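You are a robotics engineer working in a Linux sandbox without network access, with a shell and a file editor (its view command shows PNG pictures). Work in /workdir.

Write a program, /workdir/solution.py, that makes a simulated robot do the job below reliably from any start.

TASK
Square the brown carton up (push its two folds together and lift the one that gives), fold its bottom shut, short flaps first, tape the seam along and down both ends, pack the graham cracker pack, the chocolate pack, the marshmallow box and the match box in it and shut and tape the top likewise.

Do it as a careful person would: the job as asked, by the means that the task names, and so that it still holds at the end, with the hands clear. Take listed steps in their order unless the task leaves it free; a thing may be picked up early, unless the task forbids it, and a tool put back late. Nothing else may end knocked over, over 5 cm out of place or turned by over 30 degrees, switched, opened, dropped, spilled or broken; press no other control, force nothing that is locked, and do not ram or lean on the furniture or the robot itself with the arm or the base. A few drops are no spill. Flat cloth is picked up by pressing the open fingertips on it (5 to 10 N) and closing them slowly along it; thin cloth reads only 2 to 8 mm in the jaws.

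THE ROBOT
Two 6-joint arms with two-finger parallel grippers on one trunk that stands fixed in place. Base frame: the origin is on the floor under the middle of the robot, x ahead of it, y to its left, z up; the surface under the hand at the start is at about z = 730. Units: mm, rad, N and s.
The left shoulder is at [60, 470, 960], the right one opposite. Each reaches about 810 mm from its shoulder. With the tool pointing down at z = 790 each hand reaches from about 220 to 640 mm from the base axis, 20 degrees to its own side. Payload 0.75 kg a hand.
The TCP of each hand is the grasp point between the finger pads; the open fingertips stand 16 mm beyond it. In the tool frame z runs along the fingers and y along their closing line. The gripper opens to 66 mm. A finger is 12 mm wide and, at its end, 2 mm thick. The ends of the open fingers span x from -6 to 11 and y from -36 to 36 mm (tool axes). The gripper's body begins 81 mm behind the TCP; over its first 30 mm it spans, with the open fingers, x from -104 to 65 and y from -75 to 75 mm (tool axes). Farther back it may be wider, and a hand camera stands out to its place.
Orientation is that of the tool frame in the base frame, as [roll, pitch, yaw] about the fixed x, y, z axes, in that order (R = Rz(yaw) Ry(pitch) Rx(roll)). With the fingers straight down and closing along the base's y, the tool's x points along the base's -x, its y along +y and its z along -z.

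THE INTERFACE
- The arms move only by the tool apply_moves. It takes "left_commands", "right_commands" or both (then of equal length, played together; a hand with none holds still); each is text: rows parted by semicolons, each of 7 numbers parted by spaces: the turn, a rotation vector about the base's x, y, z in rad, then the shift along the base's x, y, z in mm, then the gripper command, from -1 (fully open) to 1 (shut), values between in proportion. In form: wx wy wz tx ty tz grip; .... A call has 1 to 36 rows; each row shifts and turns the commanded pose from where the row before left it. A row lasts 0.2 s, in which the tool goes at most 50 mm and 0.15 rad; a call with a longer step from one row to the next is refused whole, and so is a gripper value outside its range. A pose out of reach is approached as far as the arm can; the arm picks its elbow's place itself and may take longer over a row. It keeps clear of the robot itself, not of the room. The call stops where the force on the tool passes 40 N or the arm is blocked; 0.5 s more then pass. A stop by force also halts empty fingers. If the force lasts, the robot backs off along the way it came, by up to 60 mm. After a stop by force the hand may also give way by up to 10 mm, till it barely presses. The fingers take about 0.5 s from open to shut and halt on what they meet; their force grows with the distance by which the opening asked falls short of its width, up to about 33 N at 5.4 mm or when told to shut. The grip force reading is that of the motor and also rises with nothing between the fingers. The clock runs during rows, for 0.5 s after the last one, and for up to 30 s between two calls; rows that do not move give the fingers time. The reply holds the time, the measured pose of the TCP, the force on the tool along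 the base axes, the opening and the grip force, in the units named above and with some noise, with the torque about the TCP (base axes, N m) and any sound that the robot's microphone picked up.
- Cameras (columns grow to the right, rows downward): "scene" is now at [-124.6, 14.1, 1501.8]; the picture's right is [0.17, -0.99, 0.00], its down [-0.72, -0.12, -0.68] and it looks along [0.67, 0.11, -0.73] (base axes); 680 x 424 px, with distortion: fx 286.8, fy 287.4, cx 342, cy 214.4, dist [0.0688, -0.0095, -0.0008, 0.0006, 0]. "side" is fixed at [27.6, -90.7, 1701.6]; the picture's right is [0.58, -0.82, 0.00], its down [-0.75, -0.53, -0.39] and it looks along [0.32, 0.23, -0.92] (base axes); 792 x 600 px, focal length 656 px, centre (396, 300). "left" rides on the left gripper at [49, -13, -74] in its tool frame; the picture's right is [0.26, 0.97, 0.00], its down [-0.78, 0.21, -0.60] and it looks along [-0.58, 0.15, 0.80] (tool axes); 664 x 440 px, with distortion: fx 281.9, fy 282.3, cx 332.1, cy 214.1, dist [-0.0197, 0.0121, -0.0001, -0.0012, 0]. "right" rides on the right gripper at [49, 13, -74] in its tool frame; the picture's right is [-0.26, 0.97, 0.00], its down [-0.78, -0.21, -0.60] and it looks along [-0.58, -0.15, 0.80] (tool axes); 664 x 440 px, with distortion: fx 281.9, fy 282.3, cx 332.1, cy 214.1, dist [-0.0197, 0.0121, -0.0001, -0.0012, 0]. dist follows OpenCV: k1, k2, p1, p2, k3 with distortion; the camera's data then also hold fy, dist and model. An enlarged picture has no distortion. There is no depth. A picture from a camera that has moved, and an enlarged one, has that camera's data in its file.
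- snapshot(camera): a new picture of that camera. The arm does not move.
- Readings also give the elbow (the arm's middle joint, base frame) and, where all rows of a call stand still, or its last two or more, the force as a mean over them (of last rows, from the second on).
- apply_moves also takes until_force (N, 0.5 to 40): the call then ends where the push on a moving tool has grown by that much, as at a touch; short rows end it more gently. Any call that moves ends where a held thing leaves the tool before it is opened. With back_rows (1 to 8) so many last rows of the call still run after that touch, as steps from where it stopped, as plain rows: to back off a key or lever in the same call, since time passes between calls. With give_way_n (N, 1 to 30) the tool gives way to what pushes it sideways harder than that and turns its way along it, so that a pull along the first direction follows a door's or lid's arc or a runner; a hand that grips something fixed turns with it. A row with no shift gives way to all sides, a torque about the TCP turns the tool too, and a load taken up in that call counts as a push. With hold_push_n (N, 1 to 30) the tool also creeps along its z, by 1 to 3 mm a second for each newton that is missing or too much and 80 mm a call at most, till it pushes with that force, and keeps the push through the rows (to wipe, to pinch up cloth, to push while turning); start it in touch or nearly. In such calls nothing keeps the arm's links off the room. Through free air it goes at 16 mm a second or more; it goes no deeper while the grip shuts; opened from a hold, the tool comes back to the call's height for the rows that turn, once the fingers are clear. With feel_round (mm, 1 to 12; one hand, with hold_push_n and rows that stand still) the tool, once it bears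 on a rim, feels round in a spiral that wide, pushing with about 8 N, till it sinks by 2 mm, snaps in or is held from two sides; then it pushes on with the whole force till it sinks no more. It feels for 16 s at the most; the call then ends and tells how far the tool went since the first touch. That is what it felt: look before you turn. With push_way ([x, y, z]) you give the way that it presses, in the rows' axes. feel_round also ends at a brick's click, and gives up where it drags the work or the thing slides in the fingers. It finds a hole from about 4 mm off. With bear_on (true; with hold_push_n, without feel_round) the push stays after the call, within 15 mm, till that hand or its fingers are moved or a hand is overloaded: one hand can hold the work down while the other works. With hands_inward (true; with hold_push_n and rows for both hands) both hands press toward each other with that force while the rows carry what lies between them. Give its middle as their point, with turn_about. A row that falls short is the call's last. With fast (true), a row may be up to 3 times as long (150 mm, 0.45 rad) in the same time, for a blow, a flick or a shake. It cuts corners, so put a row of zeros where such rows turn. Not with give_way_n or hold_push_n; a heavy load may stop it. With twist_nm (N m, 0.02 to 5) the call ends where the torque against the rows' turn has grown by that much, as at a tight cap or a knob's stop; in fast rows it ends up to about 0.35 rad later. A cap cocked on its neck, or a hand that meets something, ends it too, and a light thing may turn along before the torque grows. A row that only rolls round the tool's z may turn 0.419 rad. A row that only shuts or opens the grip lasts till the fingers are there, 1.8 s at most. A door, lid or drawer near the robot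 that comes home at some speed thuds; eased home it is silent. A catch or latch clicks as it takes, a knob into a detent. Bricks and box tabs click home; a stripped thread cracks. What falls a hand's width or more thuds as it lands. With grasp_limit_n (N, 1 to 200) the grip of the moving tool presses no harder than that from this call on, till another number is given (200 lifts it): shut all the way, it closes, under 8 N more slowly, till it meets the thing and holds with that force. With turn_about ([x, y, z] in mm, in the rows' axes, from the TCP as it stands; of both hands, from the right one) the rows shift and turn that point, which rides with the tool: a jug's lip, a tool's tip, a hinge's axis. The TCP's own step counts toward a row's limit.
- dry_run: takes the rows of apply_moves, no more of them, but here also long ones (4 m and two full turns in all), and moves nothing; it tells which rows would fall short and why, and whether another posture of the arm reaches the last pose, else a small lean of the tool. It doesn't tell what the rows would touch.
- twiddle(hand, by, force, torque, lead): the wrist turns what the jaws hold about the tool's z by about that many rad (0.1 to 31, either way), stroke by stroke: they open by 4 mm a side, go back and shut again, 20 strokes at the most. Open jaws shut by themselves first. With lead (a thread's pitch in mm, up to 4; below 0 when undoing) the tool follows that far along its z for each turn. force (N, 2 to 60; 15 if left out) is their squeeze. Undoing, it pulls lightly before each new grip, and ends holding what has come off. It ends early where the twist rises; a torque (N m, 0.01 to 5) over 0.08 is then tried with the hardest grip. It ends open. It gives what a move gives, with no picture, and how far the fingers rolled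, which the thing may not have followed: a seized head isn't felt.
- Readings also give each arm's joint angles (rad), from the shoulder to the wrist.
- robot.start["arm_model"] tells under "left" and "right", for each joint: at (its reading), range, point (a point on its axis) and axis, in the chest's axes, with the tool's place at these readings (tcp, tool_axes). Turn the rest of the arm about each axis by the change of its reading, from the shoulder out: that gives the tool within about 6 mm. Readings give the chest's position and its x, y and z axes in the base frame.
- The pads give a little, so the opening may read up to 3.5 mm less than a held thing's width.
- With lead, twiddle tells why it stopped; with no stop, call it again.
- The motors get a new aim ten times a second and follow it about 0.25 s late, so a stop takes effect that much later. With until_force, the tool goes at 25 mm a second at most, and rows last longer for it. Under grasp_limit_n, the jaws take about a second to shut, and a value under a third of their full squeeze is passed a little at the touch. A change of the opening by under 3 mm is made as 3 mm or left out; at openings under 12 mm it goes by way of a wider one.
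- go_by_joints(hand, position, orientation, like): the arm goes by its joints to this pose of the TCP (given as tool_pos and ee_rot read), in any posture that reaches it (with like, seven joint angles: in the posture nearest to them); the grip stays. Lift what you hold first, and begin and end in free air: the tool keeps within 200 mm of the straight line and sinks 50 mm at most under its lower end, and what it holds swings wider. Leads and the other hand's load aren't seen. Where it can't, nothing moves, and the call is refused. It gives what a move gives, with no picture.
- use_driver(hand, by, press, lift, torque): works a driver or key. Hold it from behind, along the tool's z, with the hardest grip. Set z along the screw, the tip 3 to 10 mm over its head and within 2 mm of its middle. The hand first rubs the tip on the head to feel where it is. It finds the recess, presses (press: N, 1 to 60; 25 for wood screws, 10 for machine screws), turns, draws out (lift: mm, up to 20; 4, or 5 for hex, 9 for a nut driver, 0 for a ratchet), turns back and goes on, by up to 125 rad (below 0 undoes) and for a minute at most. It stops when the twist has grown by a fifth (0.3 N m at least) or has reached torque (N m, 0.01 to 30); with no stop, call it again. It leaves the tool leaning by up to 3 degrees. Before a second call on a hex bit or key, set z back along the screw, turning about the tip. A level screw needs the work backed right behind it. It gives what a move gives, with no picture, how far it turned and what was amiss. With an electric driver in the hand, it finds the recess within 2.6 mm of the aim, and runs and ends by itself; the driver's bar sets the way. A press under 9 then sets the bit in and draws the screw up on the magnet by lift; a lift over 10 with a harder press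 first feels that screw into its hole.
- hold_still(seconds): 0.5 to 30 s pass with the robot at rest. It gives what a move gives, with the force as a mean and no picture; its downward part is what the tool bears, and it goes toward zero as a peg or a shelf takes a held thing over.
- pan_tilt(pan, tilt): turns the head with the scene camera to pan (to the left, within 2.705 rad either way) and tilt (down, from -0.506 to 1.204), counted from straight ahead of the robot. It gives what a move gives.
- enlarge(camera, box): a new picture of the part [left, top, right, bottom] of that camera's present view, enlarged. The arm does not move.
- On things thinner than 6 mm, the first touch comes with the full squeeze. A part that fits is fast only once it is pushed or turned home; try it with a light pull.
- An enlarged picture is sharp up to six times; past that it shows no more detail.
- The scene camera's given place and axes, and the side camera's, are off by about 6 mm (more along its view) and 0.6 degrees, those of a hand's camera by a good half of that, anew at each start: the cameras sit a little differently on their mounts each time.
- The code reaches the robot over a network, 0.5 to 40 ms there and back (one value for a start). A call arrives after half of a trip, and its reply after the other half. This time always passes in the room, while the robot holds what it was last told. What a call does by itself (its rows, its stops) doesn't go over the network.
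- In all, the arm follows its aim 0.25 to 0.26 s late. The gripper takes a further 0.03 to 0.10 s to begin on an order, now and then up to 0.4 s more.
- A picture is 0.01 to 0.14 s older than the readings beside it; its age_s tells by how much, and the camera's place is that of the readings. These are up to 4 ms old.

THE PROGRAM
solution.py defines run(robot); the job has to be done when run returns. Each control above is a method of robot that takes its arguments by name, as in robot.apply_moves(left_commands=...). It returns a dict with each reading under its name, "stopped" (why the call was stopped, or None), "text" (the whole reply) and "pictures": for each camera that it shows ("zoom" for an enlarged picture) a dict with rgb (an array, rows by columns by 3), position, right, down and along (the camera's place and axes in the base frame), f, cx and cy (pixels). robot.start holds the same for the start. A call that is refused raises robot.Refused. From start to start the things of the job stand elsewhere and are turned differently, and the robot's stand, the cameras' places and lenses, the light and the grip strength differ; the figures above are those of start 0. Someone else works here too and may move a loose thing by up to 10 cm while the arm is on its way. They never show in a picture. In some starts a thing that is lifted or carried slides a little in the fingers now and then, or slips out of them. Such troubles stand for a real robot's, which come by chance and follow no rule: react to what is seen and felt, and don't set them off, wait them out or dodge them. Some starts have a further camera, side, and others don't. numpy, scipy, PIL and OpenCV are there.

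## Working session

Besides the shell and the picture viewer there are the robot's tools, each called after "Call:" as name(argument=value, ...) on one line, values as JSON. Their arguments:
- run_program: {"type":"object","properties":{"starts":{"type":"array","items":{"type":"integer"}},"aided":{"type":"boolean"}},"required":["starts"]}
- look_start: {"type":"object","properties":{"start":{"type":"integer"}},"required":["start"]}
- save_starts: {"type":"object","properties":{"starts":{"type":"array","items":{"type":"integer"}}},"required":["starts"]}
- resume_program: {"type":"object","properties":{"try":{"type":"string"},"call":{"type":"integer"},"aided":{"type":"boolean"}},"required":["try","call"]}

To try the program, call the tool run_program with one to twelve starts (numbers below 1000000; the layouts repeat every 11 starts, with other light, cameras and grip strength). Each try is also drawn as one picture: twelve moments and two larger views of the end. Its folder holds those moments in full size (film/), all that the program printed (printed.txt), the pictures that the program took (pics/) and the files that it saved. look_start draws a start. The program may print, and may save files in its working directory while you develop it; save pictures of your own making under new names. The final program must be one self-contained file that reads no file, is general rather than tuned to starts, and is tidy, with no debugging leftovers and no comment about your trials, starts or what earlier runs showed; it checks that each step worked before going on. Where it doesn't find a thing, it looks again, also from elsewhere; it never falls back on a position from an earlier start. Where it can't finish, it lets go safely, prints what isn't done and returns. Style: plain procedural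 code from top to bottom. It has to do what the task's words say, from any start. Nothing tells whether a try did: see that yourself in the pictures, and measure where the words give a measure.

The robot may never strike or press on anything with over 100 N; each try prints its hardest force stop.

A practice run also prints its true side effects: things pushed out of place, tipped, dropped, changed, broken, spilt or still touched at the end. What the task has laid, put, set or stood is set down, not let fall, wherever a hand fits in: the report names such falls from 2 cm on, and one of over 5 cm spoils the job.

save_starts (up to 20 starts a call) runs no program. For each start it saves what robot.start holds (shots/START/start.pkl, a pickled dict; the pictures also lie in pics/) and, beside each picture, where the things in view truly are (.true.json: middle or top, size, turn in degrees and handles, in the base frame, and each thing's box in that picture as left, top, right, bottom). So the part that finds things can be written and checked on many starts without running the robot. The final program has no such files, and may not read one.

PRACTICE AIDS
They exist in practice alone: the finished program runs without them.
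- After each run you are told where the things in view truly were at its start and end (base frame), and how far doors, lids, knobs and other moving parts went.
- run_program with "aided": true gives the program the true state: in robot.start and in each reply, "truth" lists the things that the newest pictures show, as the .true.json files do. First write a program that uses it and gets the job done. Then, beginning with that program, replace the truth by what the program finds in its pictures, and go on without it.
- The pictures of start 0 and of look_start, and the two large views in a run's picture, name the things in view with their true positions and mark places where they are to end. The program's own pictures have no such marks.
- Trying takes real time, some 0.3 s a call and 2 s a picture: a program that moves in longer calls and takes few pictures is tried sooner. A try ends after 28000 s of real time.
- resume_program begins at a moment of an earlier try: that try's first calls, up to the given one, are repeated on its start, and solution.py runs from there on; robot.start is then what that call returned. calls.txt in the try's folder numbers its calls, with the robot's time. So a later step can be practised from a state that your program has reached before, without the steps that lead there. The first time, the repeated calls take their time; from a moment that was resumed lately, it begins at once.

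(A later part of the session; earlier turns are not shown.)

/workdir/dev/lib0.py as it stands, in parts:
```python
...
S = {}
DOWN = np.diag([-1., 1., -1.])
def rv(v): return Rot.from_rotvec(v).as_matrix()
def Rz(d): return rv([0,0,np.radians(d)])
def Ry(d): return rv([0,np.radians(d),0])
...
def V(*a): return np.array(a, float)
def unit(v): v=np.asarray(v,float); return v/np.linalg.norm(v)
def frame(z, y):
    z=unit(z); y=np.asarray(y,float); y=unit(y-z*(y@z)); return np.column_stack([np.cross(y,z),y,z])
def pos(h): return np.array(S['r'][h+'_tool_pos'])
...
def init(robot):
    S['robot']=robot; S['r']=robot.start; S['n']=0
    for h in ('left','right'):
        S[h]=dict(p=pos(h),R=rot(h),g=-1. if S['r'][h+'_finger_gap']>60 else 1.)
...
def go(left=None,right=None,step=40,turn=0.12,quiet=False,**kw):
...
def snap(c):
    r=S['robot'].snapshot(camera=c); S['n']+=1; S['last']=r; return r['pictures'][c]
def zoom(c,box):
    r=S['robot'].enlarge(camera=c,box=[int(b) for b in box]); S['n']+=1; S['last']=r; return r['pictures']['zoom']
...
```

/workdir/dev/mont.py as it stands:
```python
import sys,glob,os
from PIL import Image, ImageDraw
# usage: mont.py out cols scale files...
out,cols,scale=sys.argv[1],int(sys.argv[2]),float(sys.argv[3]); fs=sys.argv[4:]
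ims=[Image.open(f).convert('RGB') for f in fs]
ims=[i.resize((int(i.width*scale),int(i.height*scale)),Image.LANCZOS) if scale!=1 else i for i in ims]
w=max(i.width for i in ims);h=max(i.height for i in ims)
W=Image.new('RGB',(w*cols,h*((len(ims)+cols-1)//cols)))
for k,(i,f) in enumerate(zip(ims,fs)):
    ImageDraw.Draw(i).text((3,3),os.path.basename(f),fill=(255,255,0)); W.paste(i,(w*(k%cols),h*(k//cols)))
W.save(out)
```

View /workdir/pics/m.png

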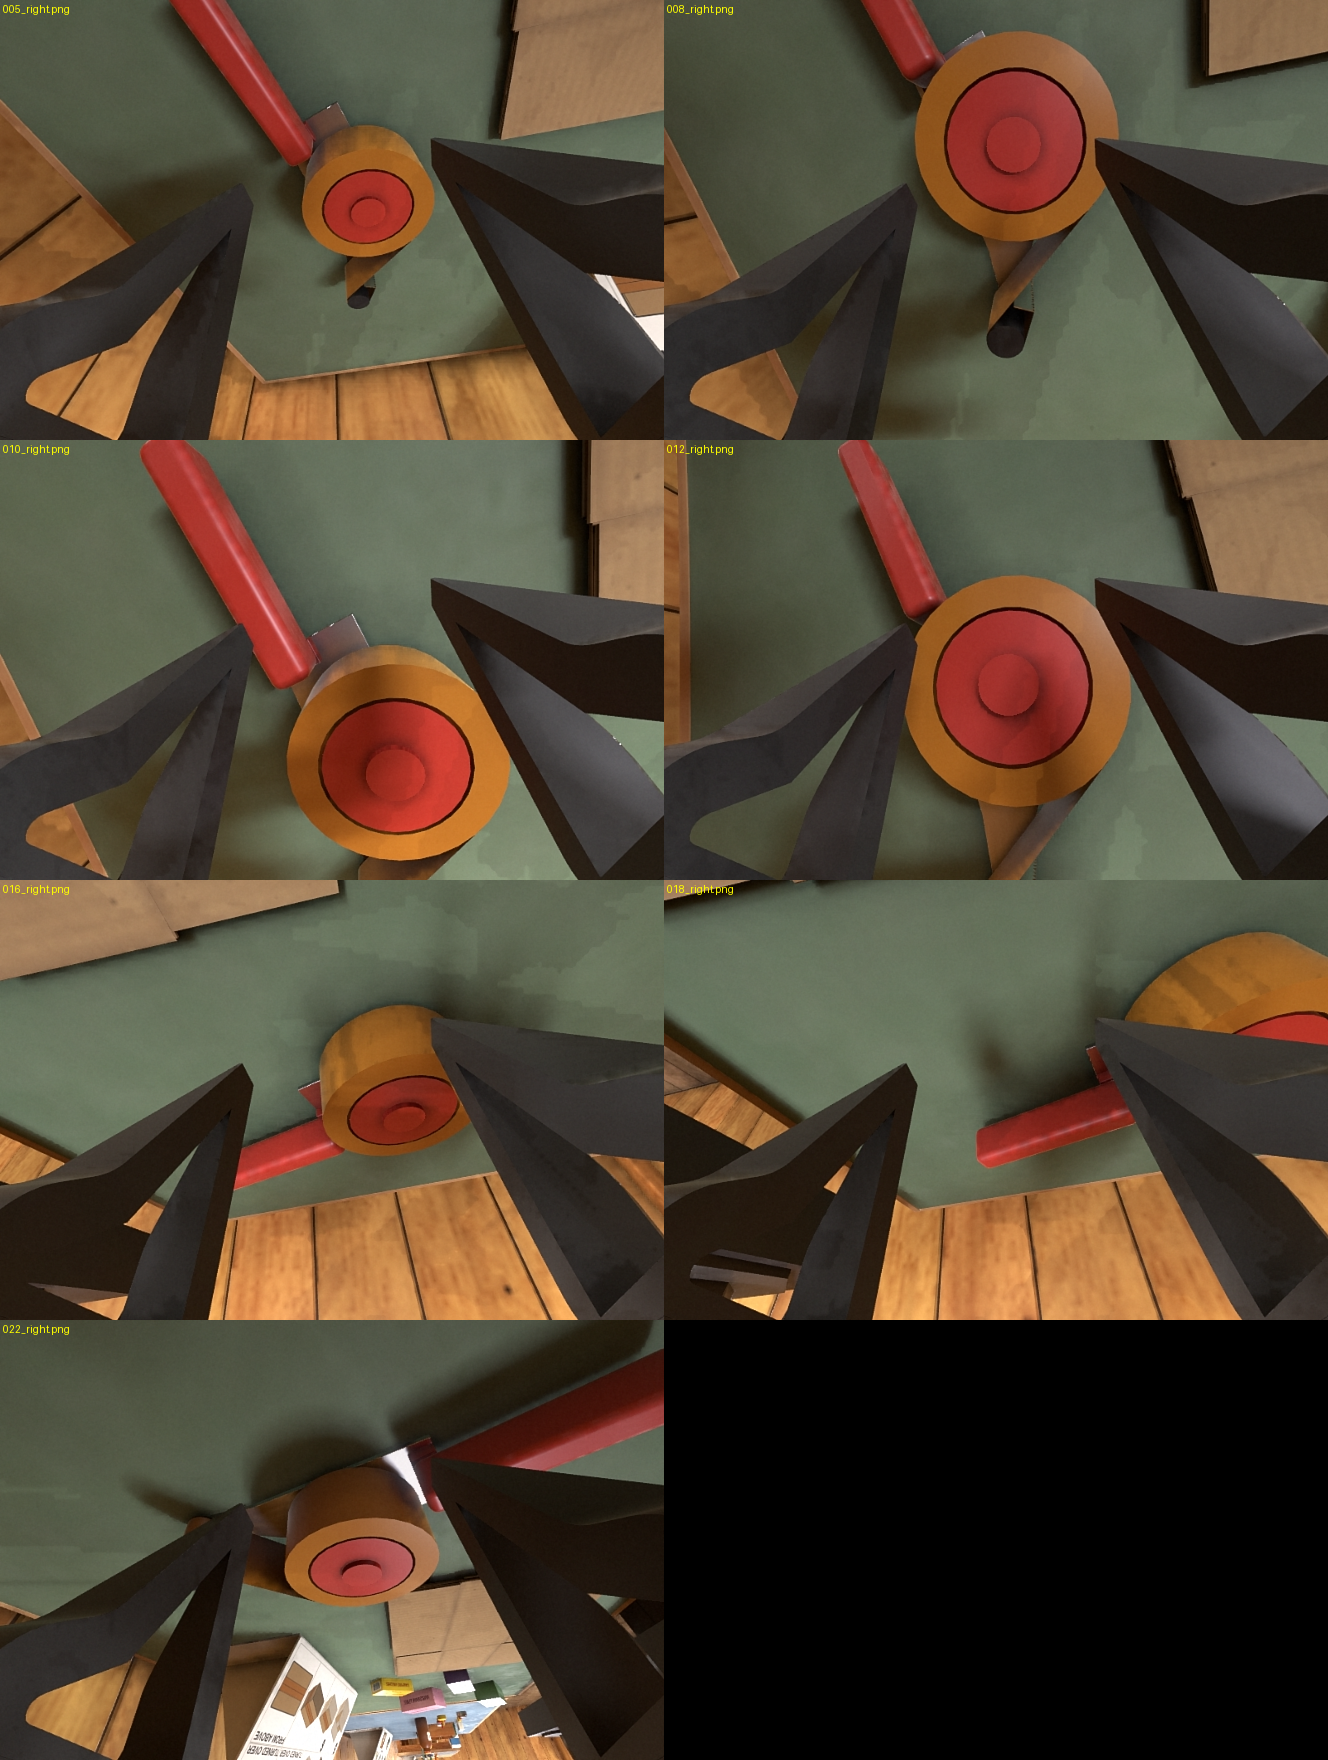

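```bash
cd /workdir; cat >> dev/lib0.py <<'EOF'
def proj(c,P):
    P=np.asarray(P,float)-c['position']; x=P@c['right']/(P@c['along']); y=P@c['down']/(P@c['along'])
    return np.stack([c['cx']+c['f']*x,c['cy']+c.get('fy',c['f'])*y],-1)
def zoom_at(cam,P,w):
    c=snap(cam); u,v=proj(c,P); H,W=c['rgb'].shape[:2]; h=w*H/W
    u=np.clip(u,w/2,W-w/2); v=np.clip(v,h/2,H-h/2)
    return zoom(cam,[u-w/2,v-h/2,u+w/2,v+h/2])
EOF
cat > dev/e1.py <<'EOF'
def run(robot):
    init(robot)
    T=V(618,-430,759)
    go(left=(V(300,450,1050),DOWN), right=(V(420,-440,900),DOWN))
    go(right=(V(600,-430,830),Ry(20)@DOWN)); zoom_at('right',T,220)
    go(right=(V(590,-425,800),Ry(-10)@DOWN)); zoom_at('right',T,220)
    go(right=(V(600,-430,850),DOWN))
    go(right=(V(625,-385,790),Rz(-90)@DOWN)); zoom_at('right',T,260)
    go(right=(V(640,-400,810),Rz(-130)@DOWN)); zoom_at('right',T,260)
    go(right=(V(600,-430,860),Rz(-90)@DOWN))
    go(right=(V(600,-430,860),DOWN))
    go(right=(V(620,-475,790),Rz(90)@DOWN)); zoom_at('right',T,260)
    go(right=(V(650,-455,810),Rz(140)@DOWN)); zoom_at('right',T,260)
EOF
cat dev/lib0.py dev/e1.py > solution.py
```

```text
(no output)
```

Call:
run_program(starts=[0])

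```text
start 0: the program ran to its end; ended at 23 s after 22 calls; force stops 0; side effects: none; picture: runs/005_start0/film.png
truly, at the start (base frame, mm): brown carton middle [384.0, -29.0, 732.0], turned -94.0 degrees; graham cracker pack middle [295.0, 337.0, 750.0], turned -72.0 degrees; brown carton inside top [340.0, -26.0, 813.0], turned -94.0 degrees; chocolate pack middle [383.0, 172.0, 743.0], turned -79.0 degrees; marshmallow box middle [476.0, 308.0, 751.0], turned -150.0 degrees; match box middle [539.0, 140.0, 743.0], turned 140.0 degrees; brown carton back wall middle [373.0, -188.0, 741.0], turned to 178.0 degrees (shut 90.0, open 0.0); brown carton back top flap middle [464.0, -195.0, 741.0], turned to 0.0 degrees (shut 90.0, open 0.0); brown carton left wall middle [386.0, 6.0, 738.0], turned to 2.0 degrees (shut 90.0, open 0.0); brown carton front top flap middle [475.0, -35.0, 732.0], turned to 0.0 degrees (shut 90.0, open 0.0); brown carton left top flap middle [474.0, 0.0, 738.0], turned to 0.0 degrees (shut 90.0, open 0.0); brown carton back bottom flap middle [282.0, -182.0, 741.0], turned to 0.0 degrees (shut 90.0, open 0.0); brown carton front bottom flap middle [293.0, -23.0, 732.0], turned to 0.0 degrees (shut 90.0, open 0.0); brown carton left bottom flap middle [299.0, 12.0, 738.0], turned to 0.0 degrees (shut 90.0, open 0.0); leaflet middle [728.0, -8.0, 863.0], turned -90.0 degrees; red tape gun middle [476.0, -451.0, 759.0], turned 14.0 degrees
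truly, at the end (base frame, mm): brown carton middle [384.0, -29.0, 732.0], turned -94.0 degrees; graham cracker pack middle [295.0, 337.0, 750.0], turned -72.0 degrees; brown carton inside top [340.0, -26.0, 813.0], turned -94.0 degrees; chocolate pack middle [383.0, 172.0, 743.0], turned -79.0 degrees; marshmallow box middle [476.0, 308.0, 751.0], turned -150.0 degrees; match box middle [539.0, 140.0, 743.0], turned 140.0 degrees; red tape gun middle [476.0, -451.0, 759.0], turned 14.0 degrees; brown carton right top flap middle [458.0, -229.0, 735.0], turned to -0.0 degrees (shut 90.0, open 0.0); brown carton back top flap middle [464.0, -195.0, 741.0], turned to 0.0 degrees (shut 90.0, open 0.0); brown carton right wall middle [371.0, -224.0, 735.0], turned to 2.0 degrees (shut 90.0, open 0.0); brown carton back wall middle [373.0, -188.0, 741.0], turned to 178.0 degrees (shut 90.0, open 0.0); brown carton right bottom flap middle [283.0, -217.0, 735.0], turned to -0.0 degrees (shut 90.0, open 0.0)
truly, parts that move: brown carton back wall turns from 90 (shut) to 0 (open) degrees: 178 at the start, 178 to 178 on the way, 178 at the end; brown carton back top flap turns from 90 (shut) to 0 (open) degrees: 0 at the start, 0 to 0 on the way, 0 at the end; brown carton left wall turns from 90 (shut) to 0 (open) degrees: 2 at the start, 2 to 2 on the way, 2 at the end; brown carton front top flap turns from 90 (shut) to 0 (open) degrees: 0 at the start, 0 to 0 on the way, 0 at the end; brown carton left top flap turns from 90 (shut) to 0 (open) degrees: 0 at the start, 0 to 0 on the way, 0 at the end; brown carton back bottom flap turns from 90 (shut) to 0 (open) degrees: 0 at the start, 0 to 0 on the way, 0 at the end; brown carton front bottom flap turns from 90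 (shut) to 0 (open) degrees: 0 at the start, 0 to 0 on the way, 0 at the end; brown carton left bottom flap turns from 90 (shut) to 0 (open) degrees: 0 at the start, 0 to 0 on the way, 0 at the end
#1 t2.4 l pos[ 302.3  449.5 1050.2] err[ 2.3 -0.5  0.2] rerr[-0.   0.1  0. ] F[ 3.5 -0.4  1.2] gap66.0 gf0.0 q[0.08, -0.38, 0.0, 1.99, 0.0, 1.54, 0.08] 
#1 t2.4 r pos[ 418.2 -437.5  899.1] err[-1.8  2.5 -0.9] rerr[0.7 1.1 0.2] F[ 5.4 -0.2 -0.6] gap66.0 gf0.1 q[0.08, 0.15, 0.0, 1.94, 0.02, 1.07, 0.07] 
#2 t4.0 r pos[ 592.6 -427.8  834. ] err[-7.4  2.2  4. ] rerr[ 0.9 -0.1 -0. ] F[-5.5  0.   0.7] gap66.0 gf0.0 q[0.06, 1.23, 0.0, 0.29, 0.04, 1.97, 0.07] 
#5 t5.7 r pos[ 576.3 -426.1  786.3] err[-13.7  -1.1 -13.7] rerr[ 0.8  2.3 -0.1] F[ 6.7  0.1 -2.4] gap66.0 gf0.0 q[0.08, 0.71, 0.0, 1.44, 0.0, 0.85, 0.08] 
#8 t6.8 r pos[ 593.2 -427.6  855.8] err[-6.8  2.4  5.8] rerr[ 0.8 -0.6  0.1] F[-7.   0.1 -0.1] gap66.0 gf0.0 q[0.08, 0.74, 0.0, 1.13, 0.01, 1.26, 0.07] 
#9 t10.3 r pos[ 618.3 -385.8  795. ] err[-6.7 -0.8  5. ] rerr[-1.6 -0.1  0.1] F[-3.2  0.1  1.2] gap66.0 gf0.1 q[0.16, 0.95, 0.0, 0.92, -0.03, 1.27, 1.74] 
#12 t12.1 r pos[ 633.8 -398.5  814.3] err[-6.2  1.5  4.3] rerr[-1.7  1.   0.6] F[-10.6  -0.6   0.2] gap66.0 gf0.0 q[0.13, 1.02, 0.0, 0.72, -0.03, 1.42, 2.4] 
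#15 t13.9 r pos[ 590.8 -429.1  845.2] err[ -9.2   0.9 -14.8] rerr[-1.8  1.8 -0.1] F[ 7.9  1.2 -0.6] gap66.0 gf0.1 q[0.09, 0.78, 0.0, 1.09, -0.03, 1.31, 1.67] 
#16 t17.2 r pos[ 590.2 -428.7  845.9] err[ -9.8   1.3 -14.1] rerr[ 0.5  1.4 -0.3] F[ 4.2  0.9 -2.5] gap66.0 gf0.1 q[0.07, 0.76, 0.0, 1.11, 0.01, 1.29, 0.07] 
#17 t20.5 r pos[ 611.1 -473.1  796. ] err[-8.9  1.9  6. ] rerr[ 1.3  2.2 -0.4] F[-4.6  0.5  0.9] gap66.0 gf0.1 q[-0.01, 0.92, 0.0, 0.98, 0.02, 1.28, -1.59] 
#20 t22.7 r pos[ 643.7 -456.2  813.6] err[-6.3 -1.2  3.6] rerr[ 0.3  2.5 -0.7] F[-10.4  -0.7  -0.9] gap66.0 gf0.1 q[0.02, 1.1, 0.0, 0.58, 0.0, 1.51, -2.41]
```

```bash
cd /workdir; python3 dev/mont.py pics/m.png 2 1 $(ls runs/005_start0/pics/0*zoom.png)
```

```text
(no output)
```

View /workdir/pics/m.png

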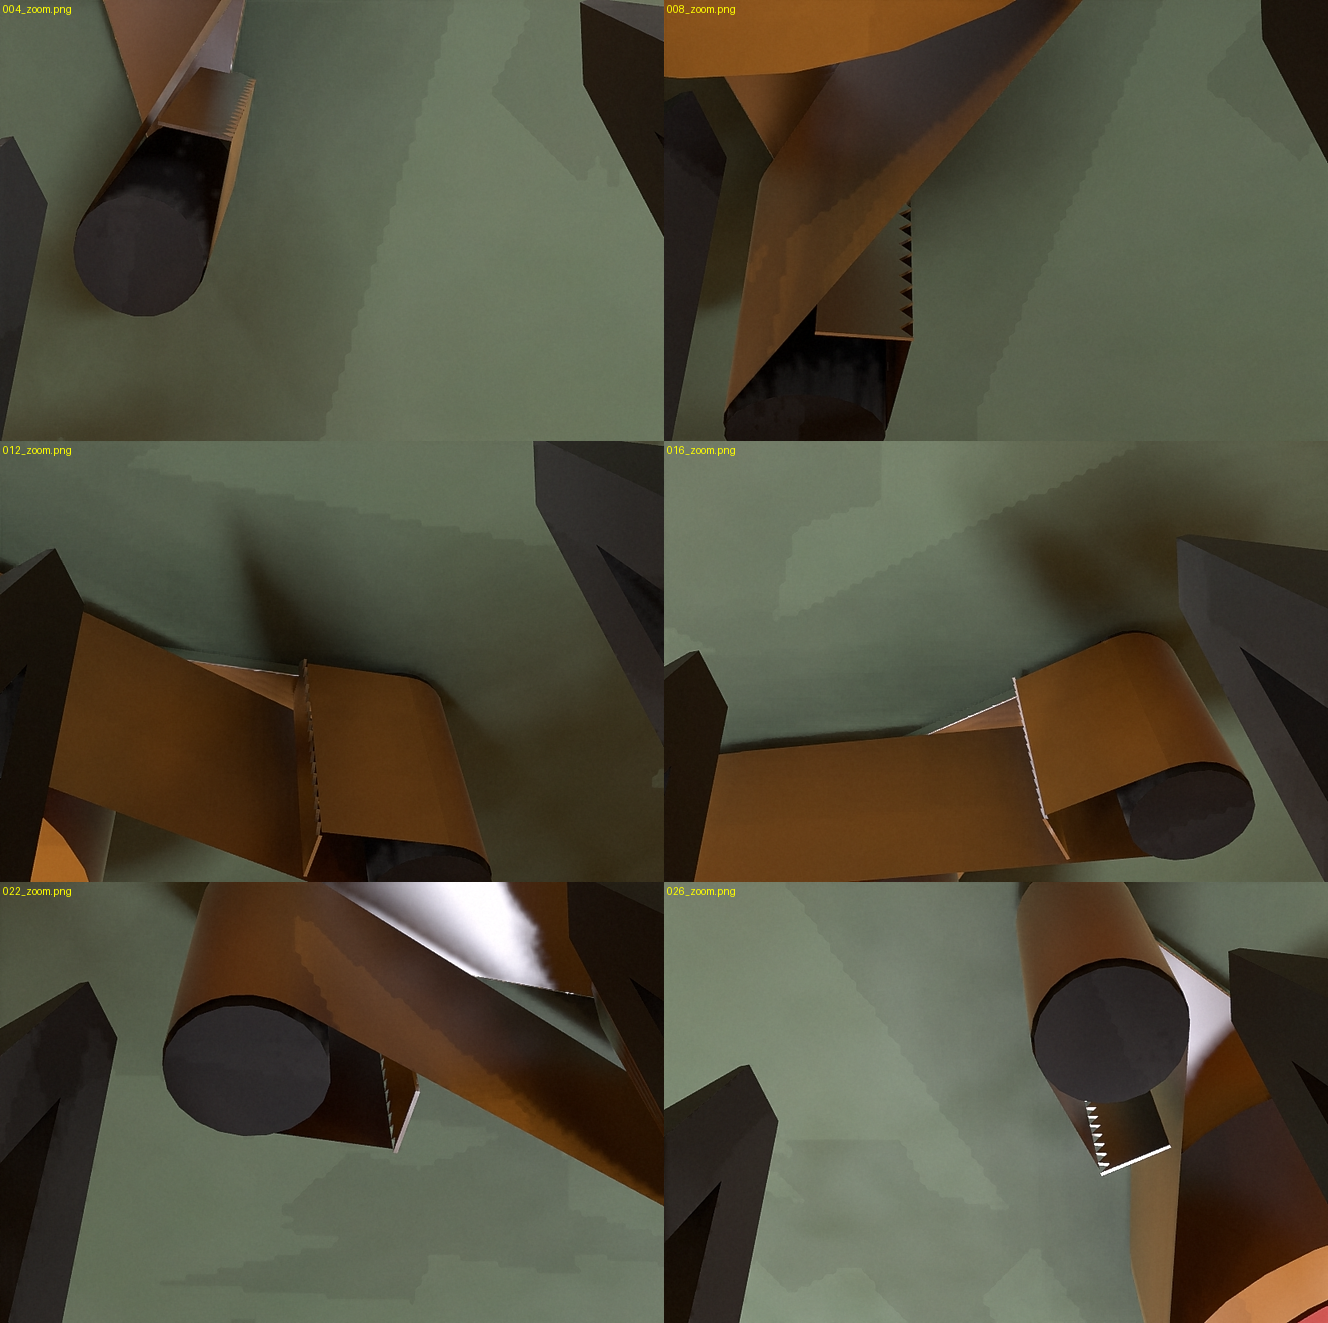

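```bash
cd /workdir; python3 -c "import mujoco; print(mujoco.__version__)"; python3 -c "
import pkgutil; print([m.name for m in pkgutil.iter_modules() if 'site-packages' in str(m.module_finder)])"
cat > dev/geo.py <<'EOF'
import numpy as np, json, cv2
from PIL import Image
def cam(path):
    c=json.load(open(path.replace('.png','.json')))
    for k in('position','right','down','along'): c[k]=np.array(c[k])
    c['rgb']=np.array(Image.open(path).convert('RGB')); return c
def ray(c,uv):
    uv=np.asarray(uv,float).reshape(-1,2)
    K=np.array([[c['f'],0,c['cx']],[0,c.get('fy',c['f']),c['cy']],[0,0,1]])
    xy=cv2.undistortPoints(uv.reshape(-1,1,2),K,np.array(c.get('dist',[0]*5),float)).reshape(-1,2)
    return xy[:,:1]*c['right']+xy[:,1:]*c['down']+c['along']
def onz(c,uv,z):
    d=ray(c,uv); return c['position']+d*((z-c['position'][2])/d[:,2])[:,None]
def project(c,P):
    P=np.asarray(P,float).reshape(-1,3)-c['position']
    Q=np.stack([P@c['right'],P@c['down'],P@c['along']],-1)
    K=np.array([[c['f'],0,c['cx']],[0,c.get('fy',c['f']),c['cy']],[0,0,1]])
    return cv2.projectPoints(Q,np.zeros(3),np.zeros(3),K,np.array(c.get('dist',[0]*5),float))[0].reshape(-1,2)
def ortho(c,cx,cy,yaw,w,h,z,s=3):
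    a=np.radians(yaw); X,Y=np.meshgrid(np.arange(-w/2,w/2,1/s),-np.arange(-h/2,h/2,1/s))
    P=np.stack([cx+X*np.cos(a)-Y*np.sin(a),cy+X*np.sin(a)+Y*np.cos(a),X*0+z],-1)
    uv=project(c,P).reshape(X.shape+(2,)).astype(np.float32)
    im=cv2.remap(c['rgb'],uv[...,0],uv[...,1],cv2.INTER_LINEAR)
    for x in range(int(-w/2/20)*20,int(w/2),20):
        u=int((x+w/2)*s); im[:,u]=im[:,u]*0.7+70; cv2.putText(im,str(x),(u+2,10),0,0.35,(255,255,0))
    for y in range(int(-h/2/20)*20,int(h/2),20):
        v=int((-y+h/2)*s)
        if v<im.shape[0]: im[v]=im[v]*0.7+70; cv2.putText(im,str(y),(2,v-2),0,0.35,(255,255,0))
    return im
EOF
python3 -c "
import sys; sys.path.insert(0,'dev')
from geo import *
a=ortho(cam('runs/003_start0/pics/005_zoom.png'),476,-451,14,360,160,783)
b=ortho(cam('runs/004_start0/pics/012_right.png'),476,-451,14,360,160,783)
c=ortho(cam('runs/004_start0/pics/008_right.png'),476,-451,14,360,160,783)
Image.fromarray(np.vstack([a,b,c])).save('pics/m.png')
"
```

```text
3.10.0
['OpenGL', 'PIL', 'absl', 'etils', 'fsspec', 'glfw', 'importlib_resources', 'mujoco', 'numpy', 'scipy', 'typing_extensions', 'zipp']
```

View /workdir/pics/m.png

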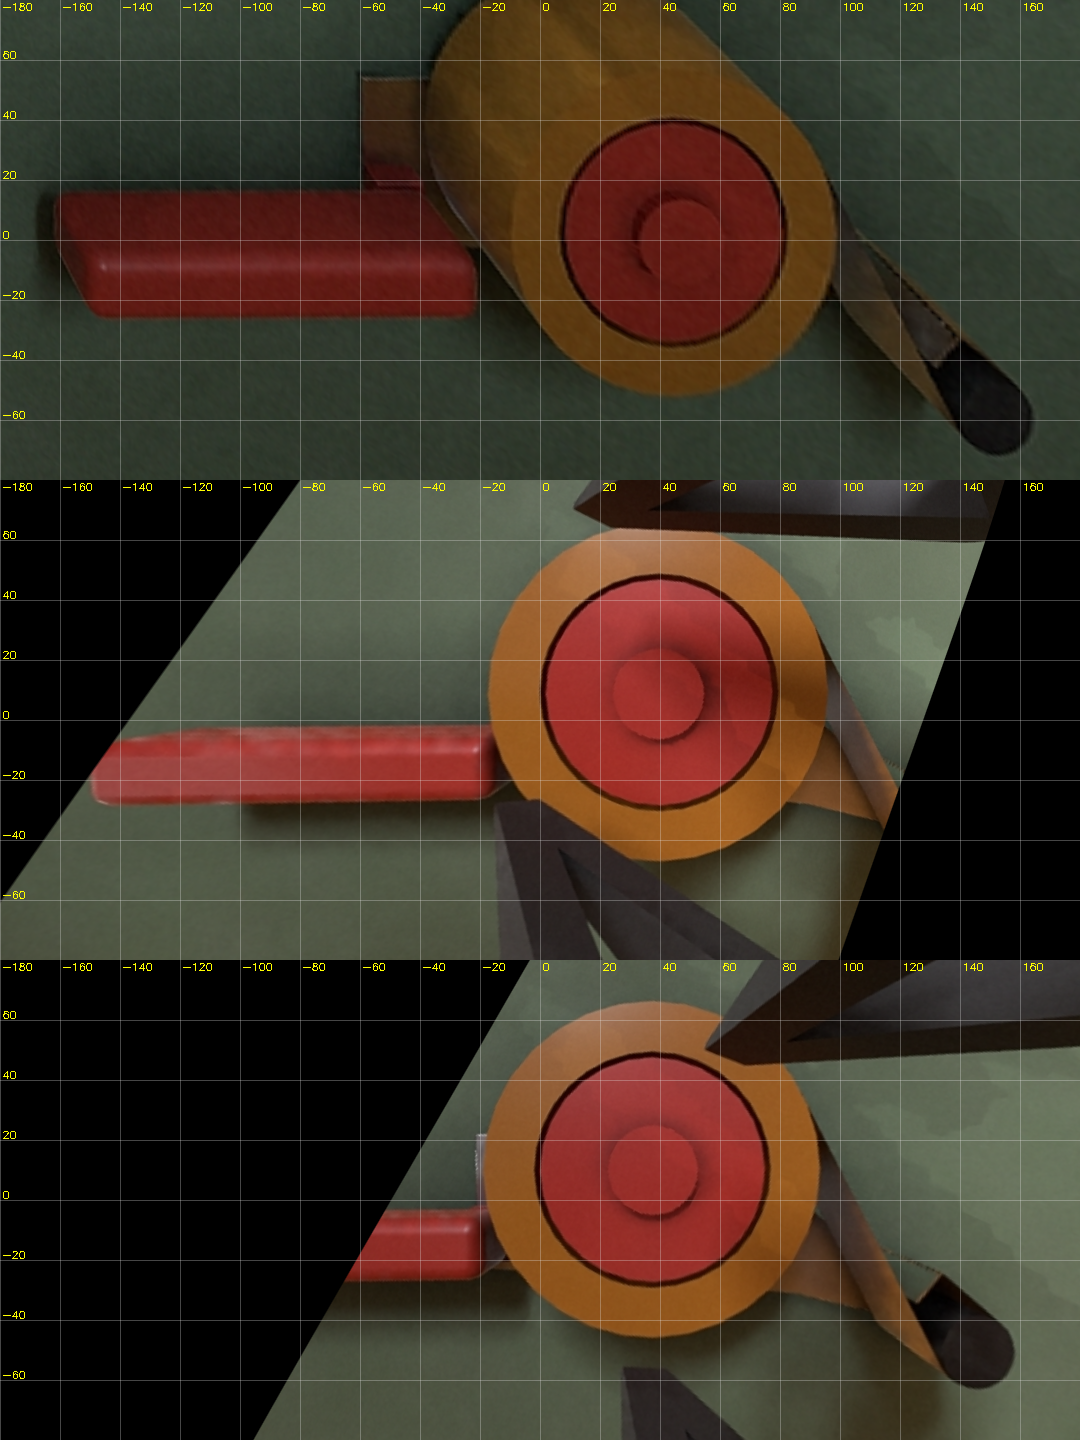

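```bash
cd /workdir
cat >> dev/lib0.py <<'EOF'
LO=np.array([-3.054,-1.815,0.035,-3.054,-1.8326,-3.054]); HI=np.array([3.054,1.2217,3.1067,3.054,2.199,3.054])
def fk(h,q,full=False):
    m=S['model'][h]; idx=[0,1,3,4,5,6]; R=np.eye(3); t=np.zeros(3); pts=[]; axs=[]
    for k,i in enumerate(idx):
        a=np.array(m['axis'][i]); p=np.array(m['point'][i]); Rk=rv(unit(a)*(q[k]-m['at'][i]))
        pts.append(R@p+t+V(0,0,960)); axs.append(R@unit(a))
        t=R@(p-Rk@p)+t; R=R@Rk
    P=R@np.array(m['tcp'])+t+V(0,0,960); Q=R@np.array(m['tool_axes']).T
    return (P,Q,np.array(pts),np.array(axs)) if full else (P,Q)
def ik(h,p,R,q0):
    q=np.array(q0,float)
    for it in range(60):
        P,Q,pts,axs=fk(h,q,True); e=np.r_[p-P,200*Rot.from_matrix(R@Q.T).as_rotvec()]
        if np.linalg.norm(e)<0.1: break
        J=np.vstack([np.cross(axs,P-pts).T,200*axs.T]); dq=np.linalg.solve(J.T@J+25*np.eye(6),J.T@e)
        q=np.clip(q+dq*min(1,0.3/np.abs(dq).max()),LO,HI)
    return q,np.linalg.norm(e)
def joints(h): return np.array(S['r'][h+'_joint angles'])[[0,1,3,4,5,6]]
EOF
sed -i "s/S\['robot'\]=robot; S\['r'\]=robot.start; S\['n'\]=0/S['robot']=robot; S['r']=robot.start; S['n']=0; S['model']=robot.start.get('arm_model'); S['last']=robot.start/" dev/lib0.py
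cat > dev/e1.py <<'EOF'
def run(robot):
    init(robot)
    go(left=(V(300,450,1050),DOWN), right=(V(380,-100,1000),DOWN))
    for R in (DOWN,Rz(60)@DOWN,Rz(120)@DOWN):
        go(right=(V(380,-100,1000),R)); print(fk('right',joints('right'))[0]); zoom_at('scene',pos('right')+V(0,0,70),220)
    go(right=(V(480,-100,1000),frame([0,1,0],[1,0,0]),1)); zoom_at('scene',pos('right')+V(0,-70,0),220); zoom_at('side',pos('right')+V(0,-70,0),420)
    go(right=(V(480,-100,1000),frame([0,1,0],[0,0,1]),1)); zoom_at('scene',pos('right')+V(0,-70,0),220); zoom_at('side',pos('right')+V(0,-70,0),420)
    r=robot.dry_run(right_commands="0 0 0 0 0 0 1; 0 0 0 400 0 0 1"); print(r['text'])
    r=go(right=(V(780,-100,1000),),quiet=True); print(r['text'])
    r=robot.go_by_joints(hand='right',position=[400,-200,1000],orientation=[3.1416,0,3.1416]); print(r['text'])
    r=robot.go_by_joints(hand='right',position=[400,-200,1000],orientation=[3.1416,0,3.1416]); print(r['text'][:20],r['right_tool_pos'])
EOF
cat dev/lib0.py dev/e1.py > solution.py
```

```text
(no output)
```

Call:
run_program(starts=[0])

```text
start 0: the program ran to its end; ended at 18 s after 24 calls; force stops 0; side effects: none; picture: runs/006_start0/film.png
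truly, at the start (base frame, mm): brown carton middle [384.0, -29.0, 732.0], turned -94.0 degrees; graham cracker pack middle [295.0, 337.0, 750.0], turned -72.0 degrees; brown carton inside top [340.0, -26.0, 813.0], turned -94.0 degrees; chocolate pack middle [383.0, 172.0, 743.0], turned -79.0 degrees; marshmallow box middle [476.0, 308.0, 751.0], turned -150.0 degrees; match box middle [539.0, 140.0, 743.0], turned 140.0 degrees; brown carton back wall middle [373.0, -188.0, 741.0], turned to 178.0 degrees (shut 90.0, open 0.0); brown carton back top flap middle [464.0, -195.0, 741.0], turned to 0.0 degrees (shut 90.0, open 0.0); brown carton left wall middle [386.0, 6.0, 738.0], turned to 2.0 degrees (shut 90.0, open 0.0); brown carton front top flap middle [475.0, -35.0, 732.0], turned to 0.0 degrees (shut 90.0, open 0.0); brown carton left top flap middle [474.0, 0.0, 738.0], turned to 0.0 degrees (shut 90.0, open 0.0); brown carton back bottom flap middle [282.0, -182.0, 741.0], turned to 0.0 degrees (shut 90.0, open 0.0); brown carton front bottom flap middle [293.0, -23.0, 732.0], turned to 0.0 degrees (shut 90.0, open 0.0); brown carton left bottom flap middle [299.0, 12.0, 738.0], turned to 0.0 degrees (shut 90.0, open 0.0); leaflet middle [728.0, -8.0, 863.0], turned -90.0 degrees; red tape gun middle [476.0, -451.0, 759.0], turned 14.0 degrees
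truly, at the end (base frame, mm): brown carton middle [384.0, -29.0, 732.0], turned -94.0 degrees; graham cracker pack middle [295.0, 337.0, 750.0], turned -72.0 degrees; brown carton inside top [340.0, -26.0, 813.0], turned -94.0 degrees; chocolate pack middle [383.0, 172.0, 743.0], turned -79.0 degrees; marshmallow box middle [476.0, 308.0, 751.0], turned -150.0 degrees; match box middle [539.0, 140.0, 743.0], turned 140.0 degrees; brown carton back wall middle [373.0, -188.0, 741.0], turned to 178.0 degrees (shut 90.0, open 0.0); brown carton back top flap middle [464.0, -195.0, 741.0], turned to 0.0 degrees (shut 90.0, open 0.0); brown carton back bottom flap middle [282.0, -182.0, 741.0], turned to 0.0 degrees (shut 90.0, open 0.0); brown carton front top flap middle [475.0, -35.0, 732.0], turned to 0.0 degrees (shut 90.0, open 0.0); brown carton left wall middle [386.0, 6.0, 738.0], turned to 2.0 degrees (shut 90.0, open 0.0); brown carton left top flap middle [474.0, 0.0, 738.0], turned to 0.0 degrees (shut 90.0, open 0.0); brown carton front bottom flap middle [293.0, -23.0, 732.0], turned to 0.0 degrees (shut 90.0, open 0.0); brown carton left bottom flap middle [299.0, 12.0, 738.0], turned to 0.0 degrees (shut 90.0, open 0.0); red tape gun middle [476.0, -451.0, 759.0], turned 14.0 degrees; leaflet middle [728.0, -8.0, 863.0], turned -90.0 degrees
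truly, parts that move: brown carton back wall turns from 90 (shut) to 0 (open) degrees: 178 at the start, 178 to 178 on the way, 178 at the end; brown carton back top flap turns from 90 (shut) to 0 (open) degrees: 0 at the start, 0 to 0 on the way, 0 at the end; brown carton left wall turns from 90 (shut) to 0 (open) degrees: 2 at the start, 2 to 2 on the way, 2 at the end; brown carton front top flap turns from 90 (shut) to 0 (open) degrees: 0 at the start, 0 to 0 on the way, 0 at the end; brown carton left top flap turns from 90 (shut) to 0 (open) degrees: 0 at the start, 0 to 0 on the way, 0 at the end; brown carton back bottom flap turns from 90 (shut) to 0 (open) degrees: 0 at the start, 0 to 0 on the way, 0 at the end; brown carton front bottom flap turns from 90 (shut) to 0 (open) degrees: 0 at the start, 0 to 0 on the way, 0 at the end; brown carton left bottom flap turns from 90 (shut) to 0 (open) degrees: 0 at the start, 0 to 0 on the way, 0 at the end
F[ 1.9  1.8 -1. ] gap66.0 gf0.0 q[0.86, 0.5, 0.0, 1.1, -0.0, 1.57, 0.86] 
[ 382.3 -100.1  986.4]
#5 t4.8 r pos[380.2 -99.1 991.5] err[ 0.2  0.9 -8.5] rerr[-0.5  2.  -0.2] F[-0.2  0.  -0.9] gap66.0 gf0.0 q[0.85, 0.5, 0.0, 1.09, 0.02, 1.59, -0.19] 
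[380.1 -99.2 991. ]
#8 t7.1 r pos[ 379.9  -99.5 1002.4] err[-0.1  0.5  2.4] rerr[-0.5  2.3 -0.1] F[0.4 0.2 0.3] gap66.0 gf0.1 q[0.85, 0.5, 0.0, 1.05, 0.02, 1.63, -1.24] 
[ 380.1 -100.  1002.1]
#11 t10.6 r pos[435.2 -96.5 991.8] err[-44.8   3.5  -8.2] rerr[-17.3  50.8 -51.1] F[ 3.   3.2 -1. ] gap0.0 gf25.5 q[0.76, 0.14, 0.0, 1.92, 0.6, 0.13, -3.06] 
#16 t12.6 r pos[ 436.8  -98.5 1009.5] err[-43.2   1.5   9.5] rerr[ 43.9  97.3 -39. ] F[0.6 1.1 2.8] gap0.0 gf26.3 q[0.84, 0.23, 0.0, 2.16, 0.23, -0.77, -3.06] 
right hand would fall short: row 2 (row 2: joint 2 at its end (1 is at the shoulder); short by 72.0 mm and 0.0 rad; no clear posture reaches the last pose from here)
t: 14.9
left_tool_pos: [300.5, 449.7, 1049.9]
left_ee_rot: [-3.141, -0.002, -3.14]
left_contact_force: [2.2, -0.7, 0.3]
left_ft_torque: [0.05, -0.01, 0.01]
left_finger_gap: 66.0
left_grasp_force: 0.0
left_joint angles: [0.084, -0.386, 0.0, 1.993, 0.0, 1.538, 0.084]
left_elbow: [2.1, 475.0, 1260.1]
right_tool_pos: [732.5, -97.9, 998.1]
right_ee_rot: [-1.861, -1.313, -0.6]
right_contact_force: [-6.1, -4.4, 2.5]
right_ft_torque: [0.06, -0.04, 0.14]
right_finger_gap: 0.0
right_grasp_force: 25.3
right_joint angles: [0.442, 0.972, 0.0, 0.824, -1.033, -0.29, -1.899]
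right_elbow: [314.0, -350.2, 1080.2]
right joints allow a turn about the tool's z of: [4.887, -1.047]
chest position: [-0.1, -0.2, 960.1]
chest axes: [[1.0, 0.0, 0.0], [0.0, 1.0, 0.0], [0.0, 0.0, 1.0]]
head pan, tilt: [0.169, 0.82]
t: 17.6
left_tool_pos: [300.6, 449.8, 1049.9]
left_ee_rot: [-3.141, -0.002, -3.14]
left_contact_force: [2.2, 0.2, 0.8]
left_ft_torque: [-0.03, -0.03, 0.01]
left_finger_gap: 66.0
left_grasp_force: 0.0
left_joint angles: [0.084, -0.386, 0.0, 1.993, 0.0, 1.538, 0.084]
left_elbow: [2.1, 475.0, 1260.1]
right_tool_pos: [403.2, -199.7, 982.5]
right_ee_rot: [-3.121, -0.022, -3.136]
right_contact_force: [5.1, 3.2, -0.1]
right_ft_torque: [0.07, -0.18, 0.03]
right_finger_gap: 0.0
right_grasp_force: 26.0
right_joint angles: [0.668, 0.304, 0.0, 1.422, -0.002, 1.447, 0.663]
right_elbow: [175.0, -378.9, 1228.1]
chest position: [-0.1, -0.2, 960.1]
chest axes: [[1.0, 0.0, 0.0], [0.0, 1.0, 0.0], [0.0, 0.0, 1.0]]
head pan, tilt: [0.169, 0.82]
t: 18.3
left_tool_po [401.4, -200.0, 982.6]
```

```bash
cd /workdir; head -22 runs/006_start0/printed.txt; python3 dev/mont.py pics/m.png 3 0.8 $(ls runs/006_start0/pics/0*zoom.png)
```

```text
#1 t1.6 l pos[ 302.5  449.2 1050.3] err[ 2.5 -0.8  0.3] rerr[0.1 0.  0. ] F[ 4.  -0.4  1.6] gap66.0 gf0.0 q[0.09, -0.38, 0.0, 1.99, -0.0, 1.54, 0.09] 
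#1 t1.6 r pos[382.  -99.8 986.1] err[  2.    0.2 -13.9] rerr[-1.2  0.9 -0.1] F[ 1.9  1.1 -2. ] gap66.0 gf0.1 q[0.86, 0.5, 0.0, 1.1, -0.0, 1.57, 0.86] 
#2 t2.3 r pos[381.9 -99.8 986.4] err[  1.9   0.2 -13.6] rerr[-1.2  0.9 -0.1] F[ 1.9  1.8 -1. ] gap66.0 gf0.0 q[0.86, 0.5, 0.0, 1.1, -0.0, 1.57, 0.86] 
[ 382.3 -100.1  986.4]
#5 t4.8 r pos[380.2 -99.1 991.5] err[ 0.2  0.9 -8.5] rerr[-0.5  2.  -0.2] F[-0.2  0.  -0.9] gap66.0 gf0.0 q[0.85, 0.5, 0.0, 1.09, 0.02, 1.59, -0.19] 
[380.1 -99.2 991. ]
#8 t7.1 r pos[ 379.9  -99.5 1002.4] err[-0.1  0.5  2.4] rerr[-0.5  2.3 -0.1] F[0.4 0.2 0.3] gap66.0 gf0.1 q[0.85, 0.5, 0.0, 1.05, 0.02, 1.63, -1.24] 
[ 380.1 -100.  1002.1]
#11 t10.6 r pos[435.2 -96.5 991.8] err[-44.8   3.5  -8.2] rerr[-17.3  50.8 -51.1] F[ 3.   3.2 -1. ] gap0.0 gf25.5 q[0.76, 0.14, 0.0, 1.92, 0.6, 0.13, -3.06] 
#16 t12.6 r pos[ 436.8  -98.5 1009.5] err[-43.2   1.5   9.5] rerr[ 43.9  97.3 -39. ] F[0.6 1.1 2.8] gap0.0 gf26.3 q[0.84, 0.23, 0.0, 2.16, 0.23, -0.77, -3.06] 
right hand would fall short: row 2 (row 2: joint 2 at its end (1 is at the shoulder); short by 72.0 mm and 0.0 rad; no clear posture reaches the last pose from here)
t: 14.9
left_tool_pos: [300.5, 449.7, 1049.9]
left_ee_rot: [-3.141, -0.002, -3.14]
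left_contact_force: [2.2, -0.7, 0.3]
left_ft_torque: [0.05, -0.01, 0.01]
left_finger_gap: 66.0
left_grasp_force: 0.0
left_joint angles: [0.084, -0.386, 0.0, 1.993, 0.0, 1.538, 0.084]
left_elbow: [2.1, 475.0, 1260.1]
right_tool_pos: [732.5, -97.9, 998.1]
right_ee_rot: [-1.861, -1.313, -0.6]
```

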